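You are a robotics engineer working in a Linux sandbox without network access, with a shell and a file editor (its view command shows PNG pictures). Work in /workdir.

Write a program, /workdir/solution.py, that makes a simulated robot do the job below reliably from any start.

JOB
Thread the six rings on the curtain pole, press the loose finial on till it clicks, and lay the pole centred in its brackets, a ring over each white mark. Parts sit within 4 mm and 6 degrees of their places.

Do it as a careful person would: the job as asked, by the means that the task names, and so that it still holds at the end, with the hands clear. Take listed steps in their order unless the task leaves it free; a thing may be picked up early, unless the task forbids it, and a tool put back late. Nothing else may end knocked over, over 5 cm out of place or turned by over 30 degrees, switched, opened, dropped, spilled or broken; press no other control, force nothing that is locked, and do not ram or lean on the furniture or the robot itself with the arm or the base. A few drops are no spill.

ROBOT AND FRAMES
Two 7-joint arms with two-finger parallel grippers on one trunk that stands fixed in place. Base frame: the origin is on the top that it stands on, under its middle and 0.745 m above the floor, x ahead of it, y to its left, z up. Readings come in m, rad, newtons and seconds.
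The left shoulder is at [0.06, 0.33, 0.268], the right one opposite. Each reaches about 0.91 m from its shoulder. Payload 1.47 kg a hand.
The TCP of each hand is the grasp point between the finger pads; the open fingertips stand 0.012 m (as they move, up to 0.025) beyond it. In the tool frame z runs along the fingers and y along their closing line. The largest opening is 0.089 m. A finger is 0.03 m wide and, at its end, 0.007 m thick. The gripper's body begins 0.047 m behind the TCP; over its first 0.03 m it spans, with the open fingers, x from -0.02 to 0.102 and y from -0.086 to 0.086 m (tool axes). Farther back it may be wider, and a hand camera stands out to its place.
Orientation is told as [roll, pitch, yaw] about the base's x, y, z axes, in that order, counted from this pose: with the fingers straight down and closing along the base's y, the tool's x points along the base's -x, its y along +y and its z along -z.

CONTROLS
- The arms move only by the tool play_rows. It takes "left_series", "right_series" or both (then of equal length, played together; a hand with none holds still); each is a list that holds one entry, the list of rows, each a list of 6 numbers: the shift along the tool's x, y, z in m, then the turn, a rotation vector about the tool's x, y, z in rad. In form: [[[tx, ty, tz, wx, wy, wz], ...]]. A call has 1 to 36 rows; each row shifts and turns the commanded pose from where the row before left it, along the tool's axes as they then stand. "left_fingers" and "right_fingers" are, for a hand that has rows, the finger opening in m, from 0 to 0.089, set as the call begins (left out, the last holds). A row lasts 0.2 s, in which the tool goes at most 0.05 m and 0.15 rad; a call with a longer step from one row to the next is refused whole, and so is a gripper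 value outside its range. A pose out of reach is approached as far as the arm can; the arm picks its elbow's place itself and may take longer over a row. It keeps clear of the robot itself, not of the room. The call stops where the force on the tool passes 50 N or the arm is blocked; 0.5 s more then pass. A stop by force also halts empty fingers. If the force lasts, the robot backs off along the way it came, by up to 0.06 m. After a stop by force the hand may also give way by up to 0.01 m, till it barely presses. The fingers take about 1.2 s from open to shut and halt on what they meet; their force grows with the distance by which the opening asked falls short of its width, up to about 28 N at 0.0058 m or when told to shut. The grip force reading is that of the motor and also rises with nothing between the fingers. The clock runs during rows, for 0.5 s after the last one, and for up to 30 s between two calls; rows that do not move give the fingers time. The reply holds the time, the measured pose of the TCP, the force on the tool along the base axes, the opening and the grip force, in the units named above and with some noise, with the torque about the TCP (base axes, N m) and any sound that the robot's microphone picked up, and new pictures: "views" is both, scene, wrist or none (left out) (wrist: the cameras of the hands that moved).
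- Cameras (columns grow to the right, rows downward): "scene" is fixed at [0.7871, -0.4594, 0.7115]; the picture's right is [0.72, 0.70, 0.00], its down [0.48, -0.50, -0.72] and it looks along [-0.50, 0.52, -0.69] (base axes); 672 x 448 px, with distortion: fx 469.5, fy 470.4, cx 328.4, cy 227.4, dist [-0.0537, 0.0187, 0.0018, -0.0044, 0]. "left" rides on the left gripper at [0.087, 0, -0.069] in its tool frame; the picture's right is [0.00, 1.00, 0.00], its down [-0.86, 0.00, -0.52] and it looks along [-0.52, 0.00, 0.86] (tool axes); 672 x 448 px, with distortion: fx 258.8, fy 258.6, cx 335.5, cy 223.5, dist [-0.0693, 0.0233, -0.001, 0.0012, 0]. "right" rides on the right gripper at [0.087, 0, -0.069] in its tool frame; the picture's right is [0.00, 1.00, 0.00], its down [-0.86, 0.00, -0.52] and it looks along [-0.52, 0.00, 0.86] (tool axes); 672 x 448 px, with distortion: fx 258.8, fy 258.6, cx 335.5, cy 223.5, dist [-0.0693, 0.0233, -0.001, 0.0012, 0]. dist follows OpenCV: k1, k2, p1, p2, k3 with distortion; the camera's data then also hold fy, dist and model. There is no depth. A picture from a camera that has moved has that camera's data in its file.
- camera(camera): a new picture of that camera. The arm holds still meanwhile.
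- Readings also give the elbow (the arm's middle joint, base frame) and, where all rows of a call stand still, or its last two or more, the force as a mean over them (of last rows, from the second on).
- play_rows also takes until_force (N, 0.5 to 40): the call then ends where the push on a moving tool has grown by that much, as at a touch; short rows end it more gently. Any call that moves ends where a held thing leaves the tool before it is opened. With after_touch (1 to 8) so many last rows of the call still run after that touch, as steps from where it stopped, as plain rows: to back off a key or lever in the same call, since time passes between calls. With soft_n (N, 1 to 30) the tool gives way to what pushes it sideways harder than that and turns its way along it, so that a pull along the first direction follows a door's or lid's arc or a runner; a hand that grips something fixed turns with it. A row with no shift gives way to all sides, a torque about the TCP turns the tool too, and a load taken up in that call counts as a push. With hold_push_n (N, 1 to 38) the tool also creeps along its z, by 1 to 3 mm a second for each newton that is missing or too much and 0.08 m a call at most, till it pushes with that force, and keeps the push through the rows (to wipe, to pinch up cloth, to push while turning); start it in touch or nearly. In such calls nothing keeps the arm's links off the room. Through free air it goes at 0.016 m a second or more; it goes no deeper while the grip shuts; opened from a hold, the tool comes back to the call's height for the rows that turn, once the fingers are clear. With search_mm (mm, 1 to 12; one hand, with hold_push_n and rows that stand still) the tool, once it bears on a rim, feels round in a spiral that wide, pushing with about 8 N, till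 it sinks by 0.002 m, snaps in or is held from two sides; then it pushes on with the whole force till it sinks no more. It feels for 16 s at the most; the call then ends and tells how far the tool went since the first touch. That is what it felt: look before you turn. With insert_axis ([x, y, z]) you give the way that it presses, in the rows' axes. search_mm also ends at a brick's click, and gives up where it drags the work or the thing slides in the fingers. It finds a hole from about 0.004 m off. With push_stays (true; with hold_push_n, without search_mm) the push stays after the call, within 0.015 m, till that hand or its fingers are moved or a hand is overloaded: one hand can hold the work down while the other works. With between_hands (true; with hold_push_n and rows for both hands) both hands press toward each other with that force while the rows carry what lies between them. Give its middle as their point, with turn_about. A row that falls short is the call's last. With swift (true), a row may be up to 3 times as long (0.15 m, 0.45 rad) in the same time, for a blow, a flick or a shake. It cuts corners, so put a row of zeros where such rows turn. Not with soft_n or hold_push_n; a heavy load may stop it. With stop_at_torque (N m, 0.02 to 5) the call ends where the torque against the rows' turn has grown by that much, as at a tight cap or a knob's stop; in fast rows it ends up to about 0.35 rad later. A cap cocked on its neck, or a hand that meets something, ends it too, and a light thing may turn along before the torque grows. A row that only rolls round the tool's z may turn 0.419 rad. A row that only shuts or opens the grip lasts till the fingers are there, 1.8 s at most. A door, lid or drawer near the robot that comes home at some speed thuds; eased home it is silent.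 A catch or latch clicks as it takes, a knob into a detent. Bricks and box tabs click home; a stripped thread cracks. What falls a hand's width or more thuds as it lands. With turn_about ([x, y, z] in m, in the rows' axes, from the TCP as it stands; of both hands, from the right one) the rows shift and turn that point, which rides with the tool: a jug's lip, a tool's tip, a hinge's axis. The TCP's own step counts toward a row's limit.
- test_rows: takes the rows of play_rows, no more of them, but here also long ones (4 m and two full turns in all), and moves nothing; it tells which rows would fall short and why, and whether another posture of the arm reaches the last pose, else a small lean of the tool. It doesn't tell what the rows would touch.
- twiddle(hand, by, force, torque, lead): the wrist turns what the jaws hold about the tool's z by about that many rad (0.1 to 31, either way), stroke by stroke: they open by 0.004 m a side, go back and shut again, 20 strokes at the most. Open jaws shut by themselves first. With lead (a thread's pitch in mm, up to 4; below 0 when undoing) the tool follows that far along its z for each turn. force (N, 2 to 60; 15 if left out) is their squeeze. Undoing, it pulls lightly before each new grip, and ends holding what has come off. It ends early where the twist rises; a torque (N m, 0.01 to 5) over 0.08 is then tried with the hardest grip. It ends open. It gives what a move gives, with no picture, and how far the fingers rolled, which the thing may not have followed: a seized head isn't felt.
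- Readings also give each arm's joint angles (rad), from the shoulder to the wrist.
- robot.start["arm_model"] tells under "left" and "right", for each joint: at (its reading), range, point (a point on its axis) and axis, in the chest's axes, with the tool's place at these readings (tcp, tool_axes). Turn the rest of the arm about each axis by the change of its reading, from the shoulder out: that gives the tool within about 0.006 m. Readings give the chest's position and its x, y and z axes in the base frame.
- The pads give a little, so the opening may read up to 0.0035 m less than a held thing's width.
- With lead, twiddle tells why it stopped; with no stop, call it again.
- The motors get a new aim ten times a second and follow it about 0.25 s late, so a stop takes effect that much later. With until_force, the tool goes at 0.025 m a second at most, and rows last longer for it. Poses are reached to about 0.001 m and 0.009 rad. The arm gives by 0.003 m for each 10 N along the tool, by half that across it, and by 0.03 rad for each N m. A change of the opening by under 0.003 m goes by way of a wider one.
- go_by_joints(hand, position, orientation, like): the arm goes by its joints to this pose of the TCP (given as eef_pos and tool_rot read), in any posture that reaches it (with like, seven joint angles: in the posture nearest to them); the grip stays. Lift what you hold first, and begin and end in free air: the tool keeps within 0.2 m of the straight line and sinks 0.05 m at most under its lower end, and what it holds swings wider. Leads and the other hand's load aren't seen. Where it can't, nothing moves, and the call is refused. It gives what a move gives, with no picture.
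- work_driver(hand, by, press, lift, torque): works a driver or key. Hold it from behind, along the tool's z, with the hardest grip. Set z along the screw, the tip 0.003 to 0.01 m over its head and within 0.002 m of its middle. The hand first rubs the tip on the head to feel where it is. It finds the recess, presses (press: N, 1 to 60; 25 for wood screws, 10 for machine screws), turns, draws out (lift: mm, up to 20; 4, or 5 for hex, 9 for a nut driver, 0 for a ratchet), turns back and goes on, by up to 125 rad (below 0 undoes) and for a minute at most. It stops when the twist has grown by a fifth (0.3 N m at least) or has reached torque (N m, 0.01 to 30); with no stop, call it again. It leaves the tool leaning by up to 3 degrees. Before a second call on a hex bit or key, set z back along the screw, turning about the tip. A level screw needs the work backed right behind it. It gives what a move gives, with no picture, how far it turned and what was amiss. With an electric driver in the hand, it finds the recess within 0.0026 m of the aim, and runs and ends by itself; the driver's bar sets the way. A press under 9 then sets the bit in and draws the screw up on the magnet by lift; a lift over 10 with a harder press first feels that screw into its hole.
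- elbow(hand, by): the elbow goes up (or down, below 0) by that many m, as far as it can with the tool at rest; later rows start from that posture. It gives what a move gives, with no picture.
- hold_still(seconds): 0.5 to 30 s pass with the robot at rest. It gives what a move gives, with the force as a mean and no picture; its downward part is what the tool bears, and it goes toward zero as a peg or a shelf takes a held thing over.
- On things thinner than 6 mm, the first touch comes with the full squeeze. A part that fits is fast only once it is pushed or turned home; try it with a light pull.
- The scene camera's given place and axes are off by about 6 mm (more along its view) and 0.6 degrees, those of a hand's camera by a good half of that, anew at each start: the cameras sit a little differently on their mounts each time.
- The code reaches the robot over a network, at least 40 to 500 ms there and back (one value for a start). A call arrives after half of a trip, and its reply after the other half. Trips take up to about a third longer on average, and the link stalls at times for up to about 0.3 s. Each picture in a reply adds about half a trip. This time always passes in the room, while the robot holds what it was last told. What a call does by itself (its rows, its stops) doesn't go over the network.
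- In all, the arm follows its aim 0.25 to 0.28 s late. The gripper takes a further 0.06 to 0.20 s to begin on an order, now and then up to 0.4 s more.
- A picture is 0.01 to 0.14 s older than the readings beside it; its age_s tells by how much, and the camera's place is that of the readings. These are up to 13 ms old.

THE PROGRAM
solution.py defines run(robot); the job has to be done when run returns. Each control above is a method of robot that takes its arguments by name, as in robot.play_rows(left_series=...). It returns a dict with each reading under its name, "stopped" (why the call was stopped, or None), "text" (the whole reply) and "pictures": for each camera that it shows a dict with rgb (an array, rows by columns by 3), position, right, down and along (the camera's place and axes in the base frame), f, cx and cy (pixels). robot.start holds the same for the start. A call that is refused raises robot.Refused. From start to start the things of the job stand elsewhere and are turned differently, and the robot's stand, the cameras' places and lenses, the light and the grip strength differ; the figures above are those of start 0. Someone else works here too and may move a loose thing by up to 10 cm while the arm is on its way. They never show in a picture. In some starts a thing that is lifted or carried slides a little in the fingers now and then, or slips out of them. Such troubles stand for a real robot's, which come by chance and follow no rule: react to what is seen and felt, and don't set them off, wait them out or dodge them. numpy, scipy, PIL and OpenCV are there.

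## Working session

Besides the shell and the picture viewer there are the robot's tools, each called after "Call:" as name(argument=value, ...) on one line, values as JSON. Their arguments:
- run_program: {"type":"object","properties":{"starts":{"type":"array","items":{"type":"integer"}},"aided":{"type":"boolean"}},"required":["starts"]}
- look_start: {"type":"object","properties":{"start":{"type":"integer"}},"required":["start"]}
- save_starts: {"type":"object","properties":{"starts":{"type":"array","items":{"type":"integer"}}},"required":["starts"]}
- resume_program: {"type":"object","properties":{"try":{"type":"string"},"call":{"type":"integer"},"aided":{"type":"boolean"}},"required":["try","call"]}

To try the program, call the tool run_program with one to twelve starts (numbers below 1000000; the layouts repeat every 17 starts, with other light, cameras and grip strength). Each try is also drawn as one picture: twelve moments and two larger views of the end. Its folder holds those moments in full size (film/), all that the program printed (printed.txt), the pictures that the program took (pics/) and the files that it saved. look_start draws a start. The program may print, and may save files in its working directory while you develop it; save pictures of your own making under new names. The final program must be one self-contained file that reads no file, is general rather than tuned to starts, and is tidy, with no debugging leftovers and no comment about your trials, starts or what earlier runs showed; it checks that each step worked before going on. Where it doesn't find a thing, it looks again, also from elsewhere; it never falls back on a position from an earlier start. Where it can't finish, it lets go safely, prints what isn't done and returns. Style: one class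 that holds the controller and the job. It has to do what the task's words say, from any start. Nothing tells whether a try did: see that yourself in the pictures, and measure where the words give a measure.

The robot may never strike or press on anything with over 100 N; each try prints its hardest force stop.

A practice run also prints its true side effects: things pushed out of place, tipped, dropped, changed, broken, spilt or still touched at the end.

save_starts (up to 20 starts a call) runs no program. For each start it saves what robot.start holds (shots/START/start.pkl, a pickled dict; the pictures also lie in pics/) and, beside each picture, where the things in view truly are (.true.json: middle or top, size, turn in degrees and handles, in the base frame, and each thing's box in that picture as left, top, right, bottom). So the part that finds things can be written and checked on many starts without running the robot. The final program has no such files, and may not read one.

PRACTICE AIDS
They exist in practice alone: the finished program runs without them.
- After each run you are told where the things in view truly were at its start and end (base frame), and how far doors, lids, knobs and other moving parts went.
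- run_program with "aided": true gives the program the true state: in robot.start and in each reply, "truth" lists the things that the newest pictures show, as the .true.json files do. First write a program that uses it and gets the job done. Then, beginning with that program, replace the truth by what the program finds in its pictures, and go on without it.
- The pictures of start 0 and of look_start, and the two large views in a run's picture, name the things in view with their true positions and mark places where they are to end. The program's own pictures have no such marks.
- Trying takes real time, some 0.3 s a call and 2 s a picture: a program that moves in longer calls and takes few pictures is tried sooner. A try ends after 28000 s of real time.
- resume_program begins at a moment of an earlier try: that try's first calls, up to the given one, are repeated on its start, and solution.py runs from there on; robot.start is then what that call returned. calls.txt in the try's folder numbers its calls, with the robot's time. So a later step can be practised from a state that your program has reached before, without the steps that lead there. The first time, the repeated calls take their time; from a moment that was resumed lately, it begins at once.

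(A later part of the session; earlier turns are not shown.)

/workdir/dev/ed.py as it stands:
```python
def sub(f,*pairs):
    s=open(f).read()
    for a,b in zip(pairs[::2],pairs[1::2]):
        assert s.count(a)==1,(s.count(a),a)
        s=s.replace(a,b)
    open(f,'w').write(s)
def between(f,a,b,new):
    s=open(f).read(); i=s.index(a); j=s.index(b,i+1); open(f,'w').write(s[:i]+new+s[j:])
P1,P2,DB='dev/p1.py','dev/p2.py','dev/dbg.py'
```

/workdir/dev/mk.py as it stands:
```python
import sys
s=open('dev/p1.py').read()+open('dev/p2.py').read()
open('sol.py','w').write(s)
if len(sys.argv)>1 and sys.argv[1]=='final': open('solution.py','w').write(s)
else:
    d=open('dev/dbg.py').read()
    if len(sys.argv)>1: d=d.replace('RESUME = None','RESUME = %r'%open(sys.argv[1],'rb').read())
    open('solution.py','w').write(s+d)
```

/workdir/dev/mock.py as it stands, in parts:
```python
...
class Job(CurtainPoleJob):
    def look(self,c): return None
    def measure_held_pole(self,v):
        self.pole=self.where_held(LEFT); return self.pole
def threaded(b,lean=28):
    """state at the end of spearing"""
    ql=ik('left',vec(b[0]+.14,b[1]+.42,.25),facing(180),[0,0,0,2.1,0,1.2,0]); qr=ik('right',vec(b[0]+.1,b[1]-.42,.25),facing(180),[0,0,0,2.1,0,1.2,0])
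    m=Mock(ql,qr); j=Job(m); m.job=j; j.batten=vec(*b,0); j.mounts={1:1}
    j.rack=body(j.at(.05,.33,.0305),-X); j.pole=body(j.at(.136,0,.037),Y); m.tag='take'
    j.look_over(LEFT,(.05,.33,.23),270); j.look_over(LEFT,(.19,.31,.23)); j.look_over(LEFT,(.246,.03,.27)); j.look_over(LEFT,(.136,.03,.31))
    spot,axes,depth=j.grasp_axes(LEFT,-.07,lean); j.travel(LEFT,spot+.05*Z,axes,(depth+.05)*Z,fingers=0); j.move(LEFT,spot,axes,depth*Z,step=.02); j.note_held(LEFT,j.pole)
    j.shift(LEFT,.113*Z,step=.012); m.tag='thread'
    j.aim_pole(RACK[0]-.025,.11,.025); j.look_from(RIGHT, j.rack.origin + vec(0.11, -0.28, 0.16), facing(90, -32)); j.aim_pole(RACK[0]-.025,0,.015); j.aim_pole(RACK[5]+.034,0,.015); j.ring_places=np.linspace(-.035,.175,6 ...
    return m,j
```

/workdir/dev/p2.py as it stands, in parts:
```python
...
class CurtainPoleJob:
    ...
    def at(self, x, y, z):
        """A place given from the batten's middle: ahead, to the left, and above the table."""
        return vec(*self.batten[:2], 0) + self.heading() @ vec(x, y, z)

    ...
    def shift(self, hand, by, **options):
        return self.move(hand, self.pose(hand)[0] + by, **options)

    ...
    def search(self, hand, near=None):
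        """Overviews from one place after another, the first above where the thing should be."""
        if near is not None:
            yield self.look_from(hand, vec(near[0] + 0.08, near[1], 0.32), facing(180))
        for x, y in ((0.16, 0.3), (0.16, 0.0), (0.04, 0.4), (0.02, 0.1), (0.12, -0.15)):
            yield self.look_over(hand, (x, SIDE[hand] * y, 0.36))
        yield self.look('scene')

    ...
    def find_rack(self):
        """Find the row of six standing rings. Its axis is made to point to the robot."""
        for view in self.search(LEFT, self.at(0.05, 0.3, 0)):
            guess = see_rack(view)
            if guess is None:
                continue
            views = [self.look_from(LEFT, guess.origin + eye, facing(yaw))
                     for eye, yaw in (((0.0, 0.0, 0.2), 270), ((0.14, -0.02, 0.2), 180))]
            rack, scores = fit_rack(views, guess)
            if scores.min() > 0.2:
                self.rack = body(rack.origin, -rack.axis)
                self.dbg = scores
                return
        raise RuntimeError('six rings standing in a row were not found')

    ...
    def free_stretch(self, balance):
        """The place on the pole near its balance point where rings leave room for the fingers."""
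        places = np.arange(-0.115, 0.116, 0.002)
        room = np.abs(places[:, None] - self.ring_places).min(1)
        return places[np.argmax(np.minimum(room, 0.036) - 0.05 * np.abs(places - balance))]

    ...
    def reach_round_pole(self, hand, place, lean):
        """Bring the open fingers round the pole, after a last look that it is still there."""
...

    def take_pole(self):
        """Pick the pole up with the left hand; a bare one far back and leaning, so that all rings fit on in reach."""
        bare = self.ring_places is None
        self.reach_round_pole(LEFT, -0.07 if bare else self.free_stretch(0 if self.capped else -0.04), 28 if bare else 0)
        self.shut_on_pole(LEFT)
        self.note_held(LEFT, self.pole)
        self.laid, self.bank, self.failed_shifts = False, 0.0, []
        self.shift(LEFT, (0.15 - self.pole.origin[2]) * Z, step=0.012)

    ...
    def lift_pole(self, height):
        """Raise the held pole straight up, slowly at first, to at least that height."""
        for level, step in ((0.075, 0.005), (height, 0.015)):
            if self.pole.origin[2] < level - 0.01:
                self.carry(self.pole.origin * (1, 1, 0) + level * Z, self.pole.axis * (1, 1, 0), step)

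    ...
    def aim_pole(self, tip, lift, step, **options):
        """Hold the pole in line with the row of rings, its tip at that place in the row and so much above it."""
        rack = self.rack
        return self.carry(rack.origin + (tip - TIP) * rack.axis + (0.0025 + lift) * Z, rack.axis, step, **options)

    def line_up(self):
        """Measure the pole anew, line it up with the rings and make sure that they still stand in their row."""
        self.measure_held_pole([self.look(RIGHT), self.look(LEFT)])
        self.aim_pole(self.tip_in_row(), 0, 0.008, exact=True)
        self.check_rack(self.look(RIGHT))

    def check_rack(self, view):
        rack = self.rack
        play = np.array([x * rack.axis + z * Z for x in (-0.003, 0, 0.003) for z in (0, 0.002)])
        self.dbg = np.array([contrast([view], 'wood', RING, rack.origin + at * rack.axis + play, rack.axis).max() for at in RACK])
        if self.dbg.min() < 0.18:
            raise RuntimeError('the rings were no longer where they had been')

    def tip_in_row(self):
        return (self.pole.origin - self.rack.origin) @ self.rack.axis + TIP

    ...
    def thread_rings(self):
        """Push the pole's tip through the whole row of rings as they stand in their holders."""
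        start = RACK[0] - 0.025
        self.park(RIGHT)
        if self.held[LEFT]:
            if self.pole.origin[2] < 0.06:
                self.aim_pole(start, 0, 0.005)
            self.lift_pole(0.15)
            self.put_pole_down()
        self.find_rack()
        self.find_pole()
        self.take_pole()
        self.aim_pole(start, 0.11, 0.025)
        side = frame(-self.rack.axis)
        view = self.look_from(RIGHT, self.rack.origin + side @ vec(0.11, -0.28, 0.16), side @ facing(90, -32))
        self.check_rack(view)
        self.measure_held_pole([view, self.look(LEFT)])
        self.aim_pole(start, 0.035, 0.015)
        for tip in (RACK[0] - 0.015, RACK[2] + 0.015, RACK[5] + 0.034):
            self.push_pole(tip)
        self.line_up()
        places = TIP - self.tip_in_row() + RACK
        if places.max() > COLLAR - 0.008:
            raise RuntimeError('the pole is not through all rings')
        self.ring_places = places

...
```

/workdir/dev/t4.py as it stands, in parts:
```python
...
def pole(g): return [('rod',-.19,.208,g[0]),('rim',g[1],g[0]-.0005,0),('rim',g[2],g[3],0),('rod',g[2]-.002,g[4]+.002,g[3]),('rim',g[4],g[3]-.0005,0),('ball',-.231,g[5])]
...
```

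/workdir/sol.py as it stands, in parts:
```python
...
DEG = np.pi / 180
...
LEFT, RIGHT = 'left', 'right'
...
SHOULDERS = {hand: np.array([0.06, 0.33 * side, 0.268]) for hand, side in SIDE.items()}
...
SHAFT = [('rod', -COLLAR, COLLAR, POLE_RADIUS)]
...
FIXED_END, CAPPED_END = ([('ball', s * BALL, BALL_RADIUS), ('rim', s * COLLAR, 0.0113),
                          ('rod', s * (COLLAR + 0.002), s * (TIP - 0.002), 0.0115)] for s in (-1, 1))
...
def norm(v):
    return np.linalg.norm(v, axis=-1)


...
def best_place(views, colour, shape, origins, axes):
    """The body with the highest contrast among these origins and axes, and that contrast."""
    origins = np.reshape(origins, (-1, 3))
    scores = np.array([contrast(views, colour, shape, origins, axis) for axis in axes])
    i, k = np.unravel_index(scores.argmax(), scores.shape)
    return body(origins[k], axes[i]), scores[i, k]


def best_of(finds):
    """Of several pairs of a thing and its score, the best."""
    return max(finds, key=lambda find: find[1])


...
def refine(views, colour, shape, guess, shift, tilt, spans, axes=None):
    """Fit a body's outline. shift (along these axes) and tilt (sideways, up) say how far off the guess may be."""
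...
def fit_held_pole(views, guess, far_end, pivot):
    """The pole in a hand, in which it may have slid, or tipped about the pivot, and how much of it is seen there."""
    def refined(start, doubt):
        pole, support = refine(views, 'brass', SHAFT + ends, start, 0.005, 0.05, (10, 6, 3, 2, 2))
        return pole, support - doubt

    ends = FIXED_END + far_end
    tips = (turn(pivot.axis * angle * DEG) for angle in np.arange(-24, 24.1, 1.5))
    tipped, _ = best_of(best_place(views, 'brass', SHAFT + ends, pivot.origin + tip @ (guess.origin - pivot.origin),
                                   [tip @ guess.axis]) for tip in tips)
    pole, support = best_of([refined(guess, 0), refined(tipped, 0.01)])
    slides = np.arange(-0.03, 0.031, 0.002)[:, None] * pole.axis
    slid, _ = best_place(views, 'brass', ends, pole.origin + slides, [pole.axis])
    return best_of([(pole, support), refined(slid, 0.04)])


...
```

```bash
cd /workdir && python3 - <<'E'
import sys; sys.path.insert(0,'dev')
from ed import *
sub(P1,'''    pole, support = best_of([refined(guess, 0), refined(tipped, 0.01)])
    slides = np.arange(-0.03, 0.031, 0.002)[:, None] * pole.axis
    slid, _ = best_place(views, 'brass', ends, pole.origin + slides, [pole.axis])
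    return best_of([(pole, support), refined(slid, 0.04)])
''','''    return best_of([refined(guess, 0), refined(tipped, 0.01)])
''','''        pole, support = refine(views, 'brass', SHAFT + ends, start, 0.005, 0.05, (10, 6, 3, 2, 2))
''','''        pole, support = refine(views, 'brass', shape, start, 0.005, 0.05, (10, 6, 3, 2, 2))
''','''    ends = FIXED_END + far_end
    tips =''','''    shape = SHAFT + FIXED_END + far_end
    tips =''',"best_place(views, 'brass', SHAFT + ends, pivot.origin","best_place(views, 'brass', shape, pivot.origin")
sub(P2,"self.search(LEFT, self.at(0.05, 0.3, 0))","self.search(LEFT, self.at(0.1, 0.3, 0))",
'''    def take_pole(self):
        """Pick the pole up with the left hand; a bare one far back and leaning, so that all rings fit on in reach."""
        bare = self.ring_places is None
        self.reach_round_pole(LEFT, -0.07 if bare else self.free_stretch(0 if self.capped else -0.04), 28 if bare else 0)
''','''    def take_pole(self):
        """Pick the pole up with the left hand; a bare one far back and leaning, so that all rings fit on in reach."""
        if self.ring_places is None:
            reach = norm((self.rack.origin - 0.41 * self.rack.axis - SHOULDERS[LEFT])[:2])
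            self.reach_round_pole(LEFT, -0.07, np.interp(reach, (0.75, 0.81), (14, 28)))
        else:
            self.reach_round_pole(LEFT, self.free_stretch(0 if self.capped else -0.04), 0)
''','''        """Measure the pole anew, line it up with the rings and make sure that they still stand in their row."""
        self.measure_held_pole([self.look(RIGHT), self.look(LEFT)])
        self.aim_pole(self.tip_in_row(), 0, 0.008, exact=True)
        self.check_rack(self.look(RIGHT))
''','''        """Line the pole up with the rings, till it is seen to stay so and they still stand in their row."""
        view = self.look(RIGHT)
        for _ in range(2):
            before = self.pole.axis
            self.measure_held_pole([view, self.look(LEFT)])
            tipped = norm(self.pole.axis - before) > 1.2 * DEG
            if tipped and self.pole.axis[2] > before[2] + 2 * DEG:
                raise RuntimeError('the tip of the pole came down on something')
            self.aim_pole(self.tip_in_row(), 0, 0.008, exact=True)
            view = self.look(RIGHT)
            if not tipped:
                return self.check_rack(view)
        raise RuntimeError('the pole keeps tipping in the hand')
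''','''                self.aim_pole(start, 0, 0.005)
            self.lift_pole(0.15)
''','''                self.shift(LEFT, (start - self.tip_in_row()) * self.rack.axis, step=0.005)
            self.lift_pole(0.15)
''')
sub('dev/mock.py','def threaded(b,lean=28):','def threaded(b,lean=None):',"    spot,axes,depth=j.grasp_axes","    lean=np.interp(norm((j.rack.origin-.41*j.rack.axis-SHOULDERS[LEFT])[:2]),(.75,.81),(14,28)) if lean is None else lean\n    spot,axes,depth=j.grasp_axes")
E
python3 dev/mk.py; OMP_NUM_THREADS=1 python3 dev/t42.py | egrep "ERR|thread|swing|lay|show |face|repark"
```

```text
295,-90   thread      21s Lj1   12..  29 j2   8 j4  78/121 j7  -39..  20 | Rj1  -12..  13 j7  -24.. 101 | side 267 rear 451 306 post 232 arms   75 pole-R  128 pole-base  172 mid x  390 fin x  -99 z   0
295,-90   show        21s Lj1   25..  44 j2  -0 j4  93/150 j7   20..  51 | Rj1  -12..  23 j7  -56..   4 | side 251 rear 416 286 post 221 arms   68 pole-R  110 pole-base  172 mid x  225 fin x  100 z 141
295,-90   face        25s Lj1   35..  46 j2   4 j4 111/139 j7   51.. 107 | Rj1    2..  21 j7 -135..   1 | side 292 rear 418 266 post 217 arms   67 pole-R   40 pole-base  183 mid x  100 fin x  117 z 180
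295,-90   repark      20s Lj1   14..  42 j2  10 j4  93/132 j7   13.. 108 | Rj1  -45..   0 j7 -129.. -33 | side 266 rear 453 251 post 215 arms  296 pole-R   60 pole-base  266 mid x  225 fin x  -99 z   0
295,-90   swing       12s Lj1   31..  51 j2   0 j4  81/132 j7   16.. 109 | Rj1  -34.. -34 j7  -30.. -30 | side 286 rear 382 333 post  98 arms  123 pole-R  130 pole-base  166 mid x  125 fin x  -99 z   0
295,-90   lay         10s Lj1   24..  53 j2 -15 j4 114/132 j7   -1..  46 | Rj1  -34.. -34 j7  -30.. -30 | side 223 rear 347 333 post  93 arms  128 pole-R  158 pole-base  235 mid x    0 fin x  -99 z   0
295,-140  thread      21s Lj1   19..  40 j2  10 j4  75/127 j7  -36..  26 | Rj1  -14..  10 j7  -30..  93 | side 240 rear 453 316 post 218 arms   75 pole-R  128 pole-base  202 mid x  390 fin x  -99 z   0
295,-140  show        22s Lj1   40..  60 j2   2 j4  84/148 j7   26..  53 | Rj1  -14..  16 j7  -61..  -2 | side 215 rear 424 290 post 198 arms   68 pole-R  110 pole-base  194 mid x  225 fin x  100 z 141
295,-140  face        25s Lj1   52..  63 j2  11 j4 103/135 j7   53.. 108 | Rj1  -10..  14 j7 -136..  -4 | side 277 rear 427 254 post 192 arms   67 pole-R   40 pole-base  194 mid x  100 fin x  115 z 180
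295,-140  repark      20s Lj1   30..  57 j2  15 j4  84/127 j7   16.. 109 | Rj1  -43.. -11 j7 -130.. -36 | side 245 rear 458 275 post 199 arms  296 pole-R   60 pole-base  281 mid x  225 fin x  -99 z   0
295,-140  swing       12s Lj1   49..  69 j2   9 j4  66/127 j7   16.. 110 | Rj1  -34.. -34 j7  -34.. -34 | side 269 rear 395 353 post  89 arms  103 pole-R  130 pole-base  158 mid x  125 fin x  -99 z   0
295,-140  lay         10s Lj1   38..  71 j2  -9 j4 114/127 j7    5..  41 | Rj1  -34.. -34 j7  -34.. -34 | side 186 rear 378 353 post  81 arms  104 pole-R  158 pole-base  235 mid x    0 fin x  -99 z   0
345,-90   thread      21s Lj1   12..  32 j2  15 j4  55/112 j7  -44..  11 | Rj1  -11..  18 j7  -23.. 100 | side 284 rear 431 306 post 241 arms   75 pole-R  128 pole-base  216 mid x  390 fin x  -99 z   0
345,-90   show        21s Lj1   27..  49 j2   8 j4  93/141 j7   11..  45 | Rj1   -9..  14 j7  -60..   6 | side 270 rear 393 293 post 225 arms   68 pole-R  110 pole-base  216 mid x  175 fin x  100 z 141
345,-90   face        25s Lj1   42..  52 j2  11 j4 101/129 j7   45.. 102 | Rj1   -0..  25 j7 -131..  -1 | side 316 rear 390 232 post 219 arms   67 pole-R   40 pole-base  232 mid x  100 fin x  115 z 180
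345,-90   repark      20s Lj1   23..  49 j2  14 j4  93/123 j7   10.. 102 | Rj1  -31..  -1 j7 -127.. -26 | side 277 rear 421 227 post 221 arms  295 pole-R   60 pole-base  266 mid x  175 fin x  -99 z   0
345,-90   swing       12s Lj1   39..  60 j2   3 j4  80/123 j7   11.. 103 | Rj1  -25.. -25 j7  -25.. -25 | side 302 rear 345 319 post 130 arms  167 pole-R  132 pole-base  173 mid x   75 fin x  -99 z   0
345,-90   lay         10s Lj1   33..  61 j2 -11 j4 114/123 j7   -1..  42 | Rj1  -25.. -25 j7  -25.. -25 | side 225 rear 319 319 post 131 arms  171 pole-R  158 pole-base  285 mid x    0 fin x  -99 z   0
345,-140  thread      21s Lj1   18..  39 j2  17 j4  55/117 j7  -42..  18 | Rj1  -14..  14 j7  -30..  93 | side 259 rear 429 315 post 227 arms   75 pole-R  128 pole-base  241 mid x  390 fin x  -99 z   0
345,-140  show        21s Lj1   39..  61 j2  10 j4  86/138 j7   18..  48 | Rj1  -11..   9 j7  -65..  -0 | side 240 rear 396 296 post 198 arms   67 pole-R  110 pole-base  241 mid x  175 fin x  100 z 141
345,-140  face        25s Lj1   50..  66 j2  17 j4  93/126 j7   48.. 104 | Rj1  -10..  11 j7 -131..  -6 | side 300 rear 392 225 post 186 arms   66 pole-R   40 pole-base  242 mid x  100 fin x  115 z 180
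345,-140  repark      20s Lj1   27..  53 j2  15 j4  83/119 j7   19.. 106 | Rj1  -31.. -11 j7 -128.. -31 | side 239 rear 429 255 post 205 arms  292 pole-R   60 pole-base  287 mid x  175 fin x  -99 z   0
345,-140  swing       12s Lj1   44..  64 j2  11 j4  66/119 j7   12.. 107 | Rj1  -24.. -24 j7  -30.. -30 | side 286 rear 360 338 post 121 arms  142 pole-R  132 pole-base  167 mid x   75 fin x  -99 z   0
345,-140  lay         10s Lj1   34..  65 j2  -6 j4 114/119 j7    5..  40 | Rj1  -24.. -24 j7  -30.. -30 | side 195 rear 336 338 post 122 arms  146 pole-R  158 pole-base  285 mid x    0 fin x  -99 z   0
345,-190  thread      21s Lj1   23..  51 j2  20 j4  54/113 j7  -40..  25 | Rj1  -17..  12 j7  -36..  87 | side 233 rear 424 327 post 215 arms   76 pole-R  128 pole-base  273 mid x  390 fin x  -99 z   0
345,-190  show        23s Lj1   51..  64 j2  13 j4  78/135 j7   25..  52 | Rj1  -13..   6 j7  -69..   8 | side 215 rear 400 298 post 179 arms   67 pole-R  110 pole-base  259 mid x  175 fin x  100 z 141
345,-190  face        26s Lj1   49..  69 j2  24 j4  82/121 j7   52.. 110 | Rj1  -19..   8 j7 -131.. -11 | side 279 rear 396 237 post 163 arms   64 pole-R   40 pole-base  233 mid x  100 fin x  115 z 180
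345,-190  repark      19s Lj1   31..  56 j2  17 j4  71/113 j7   30.. 110 | Rj1  -30.. -20 j7 -128.. -36 | side 202 rear 434 285 post 190 arms  287 pole-R   60 pole-base  272 mid x  175 fin x  -99 z   0
345,-190  swing       12s Lj1   47..  69 j2  18 j4  46/113 j7   12.. 111 | Rj1  -25.. -25 j7  -36.. -36 | side 269 rear 369 359 post 112 arms  115 pole-R  122 pole-base  173 mid x   75 fin x  -99 z   0
345,-190  lay         10s Lj1   37..  70 j2  -1 j4 109/113 j7   10..  38 | Rj1  -25.. -25 j7  -36.. -36 | side 162 rear 351 359 post 113 arms  121 pole-R  158 pole-base  285 mid x    0 fin x  -99 z   0
395,-40   thread      21s Lj1   10..  19 j2  20 j4  55/ 94 j7  -63..  -2 | Rj1   -8..  25 j7  -16.. 106 | side 326 rear 410 295 post 258 arms   78 pole-R  128 pole-base  249 mid x  390 fin x  -99 z   0
395,-40   show        19s Lj1   18..  66 j2  10 j4 112/131 j7   -9..  44 | Rj1   -3..   7 j7  -55..  -0 | side 327 rear 330 299 post 218 arms   66 pole-R  110 pole-base  249 mid x  125 fin x  100 z 141
395,-40   face        24s Lj1   45..  71 j2  10 j4  92/121 j7   44..  94 | Rj1    5..  18 j7 -127..   3 | side 364 rear 328 234 post 190 arms   60 pole-R   40 pole-base  279 mid x  100 fin x  115 z 180
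395,-40   repark      20s Lj1   14..  46 j2   8 j4  87/117 j7    8..  97 | Rj1  -19..   6 j7 -124.. -17 | side 307 rear 348 209 post 231 arms  271 pole-R   60 pole-base  253 mid x  125 fin x  -99 z   0
395,-40   swing       12s Lj1   36..  56 j2  -3 j4  87/117 j7    9..  98 | Rj1  -16.. -16 j7  -17.. -17 | side 320 rear 289 297 post 174 arms  231 pole-R  133 pole-base  184 mid x   70 fin x  -99 z   0
395,-40   lay         10s Lj1   34..  52 j2 -15 j4 114/117 j7   -8..  80 | Rj1  -16.. -16 j7  -17.. -17 | side 257 rear 259 297 post 206 arms  243 pole-R  158 pole-base  339 mid x    0 fin x  -99 z   0
395,-90   thread      21s Lj1   12..  32 j2  22 j4  55/101 j7  -59..   2 | Rj1  -11..  21 j7  -22.. 100 | side 301 rear 405 304 post 253 arms   78 pole-R  128 pole-base  262 mid x  390 fin x  -99 z   0
395,-90   show        24s Lj1   32..  76 j2  15 j4 106/131 j7   -2..  46 | Rj1   -6..   5 j7  -60..   7 | side 306 rear 333 292 post 175 arms   66 pole-R  110 pole-base  262 mid x  125 fin x  100 z 141
395,-90   face        26s Lj1   44..  78 j2  16 j4  85/119 j7   46.. 100 | Rj1   -2..  14 j7 -127..  -2 | side 346 rear 328 232 post 172 arms   60 pole-R   39 pole-base  282 mid x  100 fin x  115 z 180
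395,-90   repark      20s Lj1   18..  47 j2  10 j4  80/114 j7   26.. 102 | Rj1  -20..  -2 j7 -124.. -22 | side 266 rear 359 225 post 221 arms  268 pole-R   60 pole-base  266 mid x  125 fin x  -99 z   0
395,-90   swing       12s Lj1   37..  56 j2   4 j4  80/114 j7   12.. 103 | Rj1  -23.. -23 j7  -22.. -22 | side 300 rear 307 311 post 161 arms  210 pole-R  133 pole-base  176 mid x   70 fin x  -99 z   0
395,-90   lay         10s Lj1   33..  52 j2 -11 j4 114/114 j7   -1..  71 | Rj1  -23.. -23 j7  -22.. -22 | side 226 rear 270 311 post 191 arms  218 pole-R  158 pole-base  335 mid x    0 fin x  -99 z   0
395,-140  thread      21s Lj1   20..  45 j2  25 j4  54/106 j7  -56..   6 | Rj1  -14..  18 j7  -29..  93 | side 273 rear 398 313 post 238 arms   79 pole-R  128 pole-base  283 mid x  390 fin x  -99 z   0
395,-140  show        24s Lj1   45..  81 j2  18 j4  98/129 j7    5..  52 | Rj1   -8..   1 j7  -65..   1 | side 286 rear 330 296 post 171 arms   66 pole-R  110 pole-base  283 mid x  125 fin x  100 z 141
395,-140  face        25s Lj1   44..  73 j2  21 j4  76/116 j7   52.. 104 | Rj1  -11..   7 j7 -127..  -7 | side 316 rear 340 237 post 163 arms   59 pole-R   40 pole-base  290 mid x  100 fin x  115 z 180
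395,-140  repark      19s Lj1   29..  55 j2  13 j4  70/109 j7   40.. 104 | Rj1  -21.. -11 j7 -125.. -28 | side 235 rear 365 247 post 197 arms  263 pole-R   60 pole-base  287 mid x  125 fin x  -99 z   0
395,-140  swing       12s Lj1   43..  64 j2  11 j4  68/109 j7   13.. 104 | Rj1  -23.. -23 j7  -28.. -28 | side 282 rear 320 328 post 144 arms  190 pole-R  133 pole-base  177 mid x   70 fin x  -99 z   0
395,-140  lay         10s Lj1   38..  61 j2  -6 j4 114/109 j7    5..  69 | Rj1  -23.. -23 j7  -28.. -28 | side 194 rear 289 328 post 174 arms  199 pole-R  158 pole-base  335 mid x    0 fin x  -99 z   0
295,-40   thread      20s Lj1    3..  15 j2   6 j4  80/115 j7  -41..  11 | Rj1   -9..  18 j7  -17.. 109 | side 298 rear 449 296 post 249 arms   75 pole-R  128 pole-base  151 mid x  390 fin x  -99 z   0
295,-40   show        20s Lj1    6..  25 j2  -2 j4 101/151 j7    9..  46 | Rj1   -7..  25 j7  -53..   1 | side 294 rear 398 296 post 234 arms   68 pole-R  110 pole-base  151 mid x  225 fin x  100 z 141
295,-40   face        25s Lj1   15..  25 j2  -2 j4 117/141 j7   46.. 105 | Rj1   10..  40 j7 -134..   6 | side 319 rear 396 280 post 231 arms   67 pole-R   40 pole-base  179 mid x  100 fin x  125 z 180
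295,-40   repark      20s Lj1   -5..  22 j2   6 j4 101/135 j7   10.. 105 | Rj1  -38..  11 j7 -128.. -27 | side 288 rear 445 252 post 216 arms  296 pole-R   61 pole-base  253 mid x  225 fin x  -99 z   0
295,-40   swing       14s Lj1    8..  37 j2 -10 j4  93/135 j7   10.. 106 | Rj1  -33.. -33 j7  -25.. -25 | side 307 rear 342 315 post 103 arms  152 pole-R  131 pole-base  171 mid x  125 fin x  -99 z   0
295,-40   lay         10s Lj1   12..  36 j2 -18 j4 114/135 j7   -7..  50 | Rj1  -33.. -33 j7  -25.. -25 | side 274 rear 327 315 post 106 arms  158 pole-R  158 pole-base  241 mid x   -0 fin x  -99 z   0
295,-190  thread      21s Lj1   25..  50 j2  13 j4  70/121 j7  -34..  32 | Rj1  -17..   7 j7  -37..  86 | side 213 rear 455 330 post 202 arms   75 pole-R  128 pole-base  240 mid x  390 fin x  -99 z   0
295,-190  show        23s Lj1   50..  67 j2   6 j4  71/144 j7   32..  53 | Rj1  -18..  13 j7  -65..   6 | side 186 rear 431 292 post 175 arms   68 pole-R  110 pole-base  215 mid x  225 fin x  100 z 141
295,-190  face        25s Lj1   58..  71 j2  19 j4  93/130 j7   53.. 110 | Rj1  -19..   8 j7 -135..  -9 | side 263 rear 431 242 post 165 arms   67 pole-R   40 pole-base  196 mid x  100 fin x  115 z 180
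295,-190  repark      21s Lj1   34..  61 j2  19 j4  71/121 j7   23.. 111 | Rj1  -38.. -20 j7 -131.. -40 | side 210 rear 465 301 post 185 arms  296 pole-R   60 pole-base  253 mid x  225 fin x  -99 z   0
295,-190  swing       12s Lj1   53..  74 j2  17 j4  37/121 j7   14.. 113 | Rj1  -34.. -34 j7  -39.. -39 | side 244 rear 402 375 post  80 arms   69 pole-R  109 pole-base  157 mid x  125 fin x  -99 z   0
295,-190  lay         10s Lj1   41..  77 j2  -2 j4 108/121 j7   10..  35 | Rj1  -34.. -34 j7  -39.. -39 | side 159 rear 395 375 post  70 arms   72 pole-R  158 pole-base  235 mid x    0 fin x  -99 z   0
395,-190  thread      21s Lj1   24..  56 j2  28 j4  47/103 j7  -51..  14 | Rj1  -18..  15 j7  -35..  87 | side 240 rear 387 323 post 208 arms   79 pole-R  128 pole-base  311 mid x  390 fin x  -99 z   0
395,-190  show        24s Lj1   56..  77 j2  22 j4  88/125 j7   14..  56 | Rj1  -11..  -4 j7  -69..  -6 | side 254 rear 337 304 post 167 arms   65 pole-R  110 pole-base  305 mid x  125 fin x  100 z 141
395,-190  face        25s Lj1   44..  70 j2  27 j4  63/112 j7   56.. 108 | Rj1  -17..  -1 j7 -127.. -11 | side 290 rear 353 250 post 154 arms   58 pole-R   39 pole-base  274 mid x  100 fin x  115 z 180
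395,-190  repark      19s Lj1   34..  57 j2  16 j4  55/103 j7   51.. 108 | Rj1  -20.. -17 j7 -125.. -34 | side 201 rear 374 272 post 184 arms  261 pole-R   60 pole-base  288 mid x  125 fin x  -99 z   0
395,-190  swing       12s Lj1   44..  68 j2  19 j4  47/103 j7   11.. 108 | Rj1  -14.. -14 j7  -35.. -35 | side 264 rear 329 351 post 129 arms  148 pole-R  133 pole-base  183 mid x   70 fin x  -99 z   0
395,-190  lay         10s Lj1   39..  68 j2  -1 j4 107/103 j7   10..  60 | Rj1  -14.. -14 j7  -35.. -35 | side 163 rear 305 351 post 153 arms  176 pole-R  158 pole-base  335 mid x    0 fin x  -99 z   0
```

View /workdir/runs/034_start65/film.png

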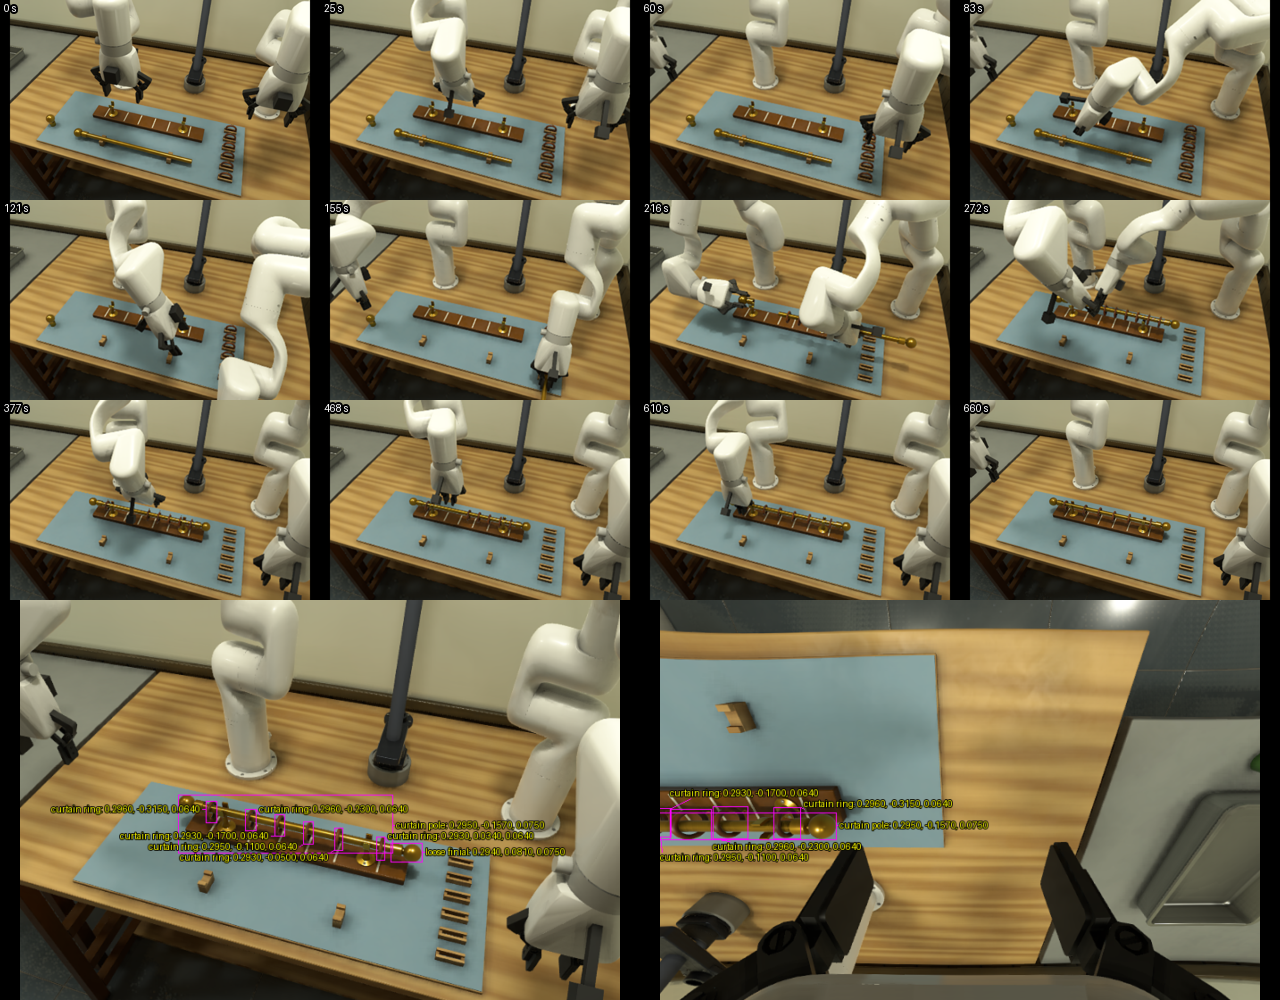

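Call:
run_program(starts=[51,46,48,69,70,71,72,73,74,75,77,78], aided=true)

```text
start 51: the program ran to its end; ended at 798 s after 458 calls; force stops 0; side effects: none; picture: runs/035_start51/film.png
truly, at the start (base frame, m): curtain pole middle [0.431, -0.109, 0.037], turned 180.0 degrees; curtain ring middle [0.45, 0.24, 0.034], turned 0.0 degrees; curtain ring middle [0.408, 0.24, 0.034], turned 0.0 degrees; curtain ring middle [0.366, 0.24, 0.034], turned 0.0 degrees; curtain ring middle [0.324, 0.24, 0.034], turned 0.0 degrees; curtain ring middle [0.282, 0.24, 0.034], turned 0.0 degrees; curtain ring middle [0.24, 0.24, 0.034], turned 0.0 degrees; loose finial middle [0.21, -0.149, 0.037], turned 146.0 degrees; blue work board middle [0.345, -0.09, 0.018], turned 90.0 degrees; curtain batten middle [0.295, -0.09, 0.049], turned 90.0 degrees
truly, at the end (base frame, m): curtain pole middle [0.296, -0.107, 0.075], turned 180.0 degrees; curtain ring middle [0.295, -0.263, 0.064], turned -91.0 degrees; curtain ring middle [0.296, -0.181, 0.064], turned -90.0 degrees; curtain ring middle [0.295, -0.12, 0.064], turned -90.0 degrees; curtain ring middle [0.297, -0.06, 0.064], turned -90.0 degrees; curtain ring middle [0.295, 0.001, 0.064], turned -90.0 degrees; curtain ring middle [0.295, 0.085, 0.064], turned -90.0 degrees; loose finial middle [0.296, 0.132, 0.075], turned 0.0 degrees
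Done: the pole lies centred in its brackets, with a ring over each mark.

start 46: the program ran to its end; ended at 689 s after 490 calls; force stops 0; side effects: none; picture: runs/035_start46/film.png
truly, at the start (base frame, m): curtain pole middle [0.481, -0.109, 0.037], turned 180.0 degrees; curtain ring middle [0.5, 0.24, 0.034], turned 0.0 degrees; curtain ring middle [0.458, 0.24, 0.034], turned 0.0 degrees; curtain ring middle [0.416, 0.24, 0.034], turned 0.0 degrees; curtain ring middle [0.374, 0.24, 0.034], turned 0.0 degrees; curtain ring middle [0.332, 0.24, 0.034], turned 0.0 degrees; curtain ring middle [0.29, 0.24, 0.034], turned 0.0 degrees; loose finial middle [0.353, -0.439, 0.037], turned -96.0 degrees; blue work board middle [0.395, -0.09, 0.018], turned 90.0 degrees; curtain batten middle [0.345, -0.09, 0.049], turned 90.0 degrees
truly, at the end (base frame, m): curtain pole middle [0.345, -0.108, 0.075], turned 180.0 degrees; curtain ring middle [0.346, -0.266, 0.064], turned -90.0 degrees; curtain ring middle [0.346, -0.181, 0.064], turned -91.0 degrees; curtain ring middle [0.346, -0.119, 0.064], turned -91.0 degrees; curtain ring middle [0.344, -0.061, 0.064], turned -90.0 degrees; curtain ring middle [0.344, 0.0, 0.064], turned -91.0 degrees; curtain ring middle [0.345, 0.084, 0.064], turned -91.0 degrees; loose finial middle [0.346, 0.131, 0.075], turned 180.0 degrees
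Done: the pole lies centred in its brackets, with a ring over each mark.

start 48: the program ran to its end; ended at 605 s after 425 calls; force stops 0; side effects: none; picture: runs/035_start48/film.png
truly, at the start (base frame, m): curtain pole middle [0.431, -0.159, 0.037], turned 180.0 degrees; curtain ring middle [0.45, 0.19, 0.034], turned 0.0 degrees; curtain ring middle [0.408, 0.19, 0.034], turned 0.0 degrees; curtain ring middle [0.366, 0.19, 0.034], turned 0.0 degrees; curtain ring middle [0.324, 0.19, 0.034], turned 0.0 degrees; curtain ring middle [0.282, 0.19, 0.034], turned 0.0 degrees; curtain ring middle [0.24, 0.19, 0.034], turned 0.0 degrees; loose finial middle [0.408, -0.508, 0.037], turned -84.0 degrees; curtain batten middle [0.295, -0.14, 0.049], turned 90.0 degrees; blue work board middle [0.345, -0.14, 0.018], turned 90.0 degrees
truly, at the end (base frame, m): curtain pole middle [0.295, -0.157, 0.075], turned 180.0 degrees; curtain ring middle [0.295, -0.315, 0.064], turned -90.0 degrees; curtain ring middle [0.297, -0.23, 0.064], turned -90.0 degrees; curtain ring middle [0.297, -0.17, 0.064], turned -92.0 degrees; curtain ring middle [0.297, -0.11, 0.064], turned -91.0 degrees; curtain ring middle [0.296, -0.051, 0.064], turned -91.0 degrees; curtain ring middle [0.298, 0.035, 0.064], turned -92.0 degrees; loose finial middle [0.296, 0.082, 0.075], turned 0.0 degrees
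Done: the pole lies centred in its brackets, with a ring over each mark.

start 69: the program ran to its end; ended at 744 s after 451 calls; force stops 0; side effects: none; picture: runs/035_start69/film.png
truly, at the start (base frame, m): curtain pole middle [0.531, -0.109, 0.037], turned 180.0 degrees; curtain ring middle [0.55, 0.24, 0.034], turned 0.0 degrees; curtain ring middle [0.508, 0.24, 0.034], turned 0.0 degrees; curtain ring middle [0.466, 0.24, 0.034], turned 0.0 degrees; curtain ring middle [0.424, 0.24, 0.034], turned 0.0 degrees; curtain ring middle [0.382, 0.24, 0.034], turned 0.0 degrees; curtain ring middle [0.34, 0.24, 0.034], turned 0.0 degrees; loose finial middle [0.463, -0.183, 0.037], turned -146.0 degrees; curtain batten middle [0.395, -0.09, 0.049], turned 90.0 degrees; blue work board middle [0.445, -0.09, 0.018], turned 90.0 degrees
truly, at the end (base frame, m): curtain pole middle [0.397, -0.108, 0.075], turned 180.0 degrees; curtain ring middle [0.397, -0.266, 0.064], turned -91.0 degrees; curtain ring middle [0.397, -0.181, 0.064], turned -91.0 degrees; curtain ring middle [0.396, -0.12, 0.064], turned -91.0 degrees; curtain ring middle [0.396, -0.061, 0.064], turned -91.0 degrees; curtain ring middle [0.396, -0.001, 0.064], turned -91.0 degrees; curtain ring middle [0.396, 0.086, 0.064], turned -90.0 degrees; loose finial middle [0.397, 0.13, 0.075], turned 0.0 degrees
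Done: the pole lies centred in its brackets, with a ring over each mark.

start 70: the program ran to its end; ended at 732 s after 411 calls; force stops 0; side effects: none; picture: runs/035_start70/film.png
truly, at the start (base frame, m): curtain pole middle [0.531, -0.159, 0.037], turned 180.0 degrees; curtain ring middle [0.55, 0.19, 0.034], turned 0.0 degrees; curtain ring middle [0.508, 0.19, 0.034], turned 0.0 degrees; curtain ring middle [0.466, 0.19, 0.034], turned 0.0 degrees; curtain ring middle [0.424, 0.19, 0.034], turned 0.0 degrees; curtain ring middle [0.382, 0.19, 0.034], turned 0.0 degrees; curtain ring middle [0.34, 0.19, 0.034], turned 0.0 degrees; loose finial middle [0.351, -0.498, 0.037], turned 25.0 degrees; curtain batten middle [0.395, -0.14, 0.049], turned 90.0 degrees; blue work board middle [0.445, -0.14, 0.018], turned 90.0 degrees
truly, at the end (base frame, m): curtain pole middle [0.395, -0.159, 0.075], turned -180.0 degrees; curtain ring middle [0.394, -0.314, 0.064], turned -91.0 degrees; curtain ring middle [0.394, -0.23, 0.064], turned -90.0 degrees; curtain ring middle [0.394, -0.169, 0.064], turned -91.0 degrees; curtain ring middle [0.393, -0.111, 0.064], turned -89.0 degrees; curtain ring middle [0.393, -0.051, 0.064], turned -90.0 degrees; curtain ring middle [0.393, 0.035, 0.064], turned -90.0 degrees; loose finial middle [0.394, 0.08, 0.075], turned 0.0 degrees
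Done: the pole lies centred in its brackets, with a ring over each mark.

start 71: the program ran to its end; ended at 683 s after 433 calls; force stops 0; side effects: none; picture: runs/035_start71/film.png
truly, at the start (base frame, m): curtain pole middle [0.481, -0.159, 0.037], turned 180.0 degrees; curtain ring middle [0.5, 0.19, 0.034], turned 0.0 degrees; curtain ring middle [0.458, 0.19, 0.034], turned 0.0 degrees; curtain ring middle [0.416, 0.19, 0.034], turned 0.0 degrees; curtain ring middle [0.374, 0.19, 0.034], turned 0.0 degrees; curtain ring middle [0.332, 0.19, 0.034], turned 0.0 degrees; curtain ring middle [0.29, 0.19, 0.034], turned 0.0 degrees; loose finial middle [0.284, -0.431, 0.037], turned -26.0 degrees; curtain batten middle [0.345, -0.14, 0.049], turned 90.0 degrees; blue work board middle [0.395, -0.14, 0.018], turned 90.0 degrees
truly, at the end (base frame, m): curtain pole middle [0.346, -0.158, 0.075], turned -180.0 degrees; curtain ring middle [0.345, -0.314, 0.064], turned -90.0 degrees; curtain ring middle [0.347, -0.23, 0.064], turned -89.0 degrees; curtain ring middle [0.347, -0.17, 0.064], turned -89.0 degrees; curtain ring middle [0.346, -0.111, 0.064], turned -89.0 degrees; curtain ring middle [0.346, -0.049, 0.064], turned -91.0 degrees; curtain ring middle [0.347, 0.036, 0.064], turned -90.0 degrees; loose finial middle [0.346, 0.081, 0.075], turned 0.0 degrees
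Done: the pole lies centred in its brackets, with a ring over each mark.

start 72: the program ran to its end; ended at 649 s after 430 calls; force stops 0; side effects: none; picture: runs/035_start72/film.png
truly, at the start (base frame, m): curtain pole middle [0.531, -0.109, 0.037], turned 180.0 degrees; curtain ring middle [0.55, 0.24, 0.034], turned 0.0 degrees; curtain ring middle [0.508, 0.24, 0.034], turned 0.0 degrees; curtain ring middle [0.466, 0.24, 0.034], turned 0.0 degrees; curtain ring middle [0.424, 0.24, 0.034], turned 0.0 degrees; curtain ring middle [0.382, 0.24, 0.034], turned 0.0 degrees; curtain ring middle [0.34, 0.24, 0.034], turned 0.0 degrees; loose finial middle [0.48, -0.377, 0.037], turned 145.0 degrees; curtain batten middle [0.395, -0.09, 0.049], turned 90.0 degrees; blue work board middle [0.445, -0.09, 0.018], turned 90.0 degrees
truly, at the end (base frame, m): curtain pole middle [0.394, -0.109, 0.075], turned 180.0 degrees; curtain ring middle [0.394, -0.266, 0.064], turned -90.0 degrees; curtain ring middle [0.393, -0.18, 0.064], turned -90.0 degrees; curtain ring middle [0.394, -0.12, 0.064], turned -90.0 degrees; curtain ring middle [0.395, -0.06, 0.064], turned -91.0 degrees; curtain ring middle [0.393, 0.0, 0.064], turned -91.0 degrees; curtain ring middle [0.395, 0.084, 0.064], turned -90.0 degrees; loose finial middle [0.395, 0.13, 0.075], turned 180.0 degrees
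Done: the pole lies centred in its brackets, with a ring over each mark.

start 73: the program ran to its end; ended at 691 s after 458 calls; force stops 0; side effects: none; picture: runs/035_start73/film.png
truly, at the start (base frame, m): curtain pole middle [0.531, -0.159, 0.037], turned 180.0 degrees; curtain ring middle [0.55, 0.19, 0.034], turned 0.0 degrees; curtain ring middle [0.508, 0.19, 0.034], turned 0.0 degrees; curtain ring middle [0.466, 0.19, 0.034], turned 0.0 degrees; curtain ring middle [0.424, 0.19, 0.034], turned 0.0 degrees; curtain ring middle [0.382, 0.19, 0.034], turned 0.0 degrees; curtain ring middle [0.34, 0.19, 0.034], turned 0.0 degrees; loose finial middle [0.534, -0.444, 0.037], turned -83.0 degrees; curtain batten middle [0.395, -0.14, 0.049], turned 90.0 degrees; blue work board middle [0.445, -0.14, 0.018], turned 90.0 degrees
truly, at the end (base frame, m): curtain pole middle [0.395, -0.157, 0.075], turned 180.0 degrees; curtain ring middle [0.395, -0.316, 0.064], turned -90.0 degrees; curtain ring middle [0.396, -0.23, 0.064], turned -90.0 degrees; curtain ring middle [0.396, -0.169, 0.064], turned -90.0 degrees; curtain ring middle [0.395, -0.109, 0.064], turned -91.0 degrees; curtain ring middle [0.394, -0.05, 0.064], turned -89.0 degrees; curtain ring middle [0.394, 0.036, 0.064], turned -89.0 degrees; loose finial middle [0.395, 0.081, 0.075], turned 180.0 degrees
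Setback: the left hand lost what it held.
Done: the pole lies centred in its brackets, with a ring over each mark.

start 74: the program ran to its end; ended at 663 s after 429 calls; force stops 0; side effects: none; picture: runs/035_start74/film.png
truly, at the start (base frame, m): curtain pole middle [0.531, -0.109, 0.037], turned 180.0 degrees; curtain ring middle [0.55, 0.24, 0.034], turned 0.0 degrees; curtain ring middle [0.508, 0.24, 0.034], turned 0.0 degrees; curtain ring middle [0.466, 0.24, 0.034], turned 0.0 degrees; curtain ring middle [0.424, 0.24, 0.034], turned 0.0 degrees; curtain ring middle [0.382, 0.24, 0.034], turned 0.0 degrees; curtain ring middle [0.34, 0.24, 0.034], turned 0.0 degrees; loose finial middle [0.355, -0.538, 0.028], turned -49.0 degrees; curtain batten middle [0.395, -0.09, 0.049], turned 90.0 degrees; blue work board middle [0.445, -0.09, 0.018], turned 90.0 degrees
truly, at the end (base frame, m): curtain pole middle [0.394, -0.108, 0.075], turned 180.0 degrees; curtain ring middle [0.395, -0.265, 0.064], turned -89.0 degrees; curtain ring middle [0.395, -0.18, 0.064], turned -90.0 degrees; curtain ring middle [0.395, -0.12, 0.064], turned -90.0 degrees; curtain ring middle [0.393, -0.06, 0.064], turned -89.0 degrees; curtain ring middle [0.396, -0.001, 0.064], turned -89.0 degrees; curtain ring middle [0.395, 0.084, 0.064], turned -89.0 degrees; loose finial middle [0.395, 0.13, 0.075], turned 0.0 degrees
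Done: the pole lies centred in its brackets, with a ring over each mark.

start 75: the program ran to its end; ended at 588 s after 436 calls; force stops 0; side effects: none; picture: runs/035_start75/film.png
truly, at the start (base frame, m): curtain pole middle [0.481, -0.109, 0.037], turned 180.0 degrees; curtain ring middle [0.5, 0.24, 0.034], turned 0.0 degrees; curtain ring middle [0.458, 0.24, 0.034], turned 0.0 degrees; curtain ring middle [0.416, 0.24, 0.034], turned 0.0 degrees; curtain ring middle [0.374, 0.24, 0.034], turned 0.0 degrees; curtain ring middle [0.332, 0.24, 0.034], turned 0.0 degrees; curtain ring middle [0.29, 0.24, 0.034], turned 0.0 degrees; loose finial middle [0.392, -0.375, 0.037], turned -172.0 degrees; curtain batten middle [0.345, -0.09, 0.049], turned 90.0 degrees; blue work board middle [0.395, -0.09, 0.018], turned 90.0 degrees
truly, at the end (base frame, m): curtain pole middle [0.346, -0.108, 0.075], turned 180.0 degrees; curtain ring middle [0.346, -0.264, 0.064], turned -91.0 degrees; curtain ring middle [0.347, -0.179, 0.064], turned -89.0 degrees; curtain ring middle [0.347, -0.12, 0.064], turned -90.0 degrees; curtain ring middle [0.346, -0.06, 0.064], turned -90.0 degrees; curtain ring middle [0.347, 0.0, 0.064], turned -91.0 degrees; curtain ring middle [0.346, 0.085, 0.064], turned -91.0 degrees; loose finial middle [0.347, 0.131, 0.075], turned 180.0 degrees
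Done: the pole lies centred in its brackets, with a ring over each mark.

start 77: the program ran to its end; ended at 674 s after 436 calls; force stops 0; side effects: none; picture: runs/035_start77/film.png
truly, at the start (base frame, m): curtain pole middle [0.481, -0.209, 0.037], turned 180.0 degrees; curtain ring middle [0.5, 0.14, 0.034], turned 0.0 degrees; curtain ring middle [0.458, 0.14, 0.034], turned 0.0 degrees; curtain ring middle [0.416, 0.14, 0.034], turned 0.0 degrees; curtain ring middle [0.374, 0.14, 0.034], turned 0.0 degrees; curtain ring middle [0.332, 0.14, 0.034], turned 0.0 degrees; curtain ring middle [0.29, 0.14, 0.034], turned 0.0 degrees; loose finial middle [0.451, -0.478, 0.037], turned 176.0 degrees; curtain batten middle [0.345, -0.19, 0.049], turned 90.0 degrees; blue work board middle [0.395, -0.19, 0.018], turned 90.0 degrees
truly, at the end (base frame, m): curtain pole middle [0.344, -0.21, 0.075], turned -180.0 degrees; curtain ring middle [0.343, -0.366, 0.064], turned -90.0 degrees; curtain ring middle [0.344, -0.279, 0.064], turned -91.0 degrees; curtain ring middle [0.345, -0.22, 0.064], turned -91.0 degrees; curtain ring middle [0.346, -0.161, 0.064], turned -92.0 degrees; curtain ring middle [0.345, -0.099, 0.064], turned -91.0 degrees; curtain ring middle [0.346, -0.015, 0.064], turned -90.0 degrees; loose finial middle [0.344, 0.028, 0.075], turned -180.0 degrees
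Done: the pole lies centred in its brackets, with a ring over each mark.

start 78: the program ran to its end; ended at 879 s after 502 calls; force stops 0; side effects: none; picture: runs/035_start78/film.png
truly, at the start (base frame, m): curtain pole middle [0.481, -0.159, 0.037], turned 180.0 degrees; curtain ring middle [0.5, 0.19, 0.034], turned 0.0 degrees; curtain ring middle [0.458, 0.19, 0.034], turned 0.0 degrees; curtain ring middle [0.416, 0.19, 0.034], turned 0.0 degrees; curtain ring middle [0.374, 0.19, 0.034], turned 0.0 degrees; curtain ring middle [0.332, 0.19, 0.034], turned 0.0 degrees; curtain ring middle [0.29, 0.19, 0.034], turned 0.0 degrees; loose finial middle [0.401, -0.561, 0.015], turned 13.0 degrees; curtain batten middle [0.345, -0.14, 0.049], turned 90.0 degrees; blue work board middle [0.395, -0.14, 0.018], turned 90.0 degrees
truly, at the end (base frame, m): curtain pole middle [0.345, -0.16, 0.075], turned 180.0 degrees; curtain ring middle [0.345, -0.316, 0.064], turned -90.0 degrees; curtain ring middle [0.343, -0.231, 0.064], turned -89.0 degrees; curtain ring middle [0.344, -0.17, 0.064], turned -90.0 degrees; curtain ring middle [0.343, -0.11, 0.064], turned -91.0 degrees; curtain ring middle [0.343, -0.051, 0.064], turned -91.0 degrees; curtain ring middle [0.344, 0.035, 0.064], turned -92.0 degrees; loose finial middle [0.345, 0.079, 0.075], turned 0.0 degrees
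Setback: the left hand lost what it held.
Setback: the left hand lost what it held.
Done: the pole lies centred in its brackets, with a ring over each mark.
```

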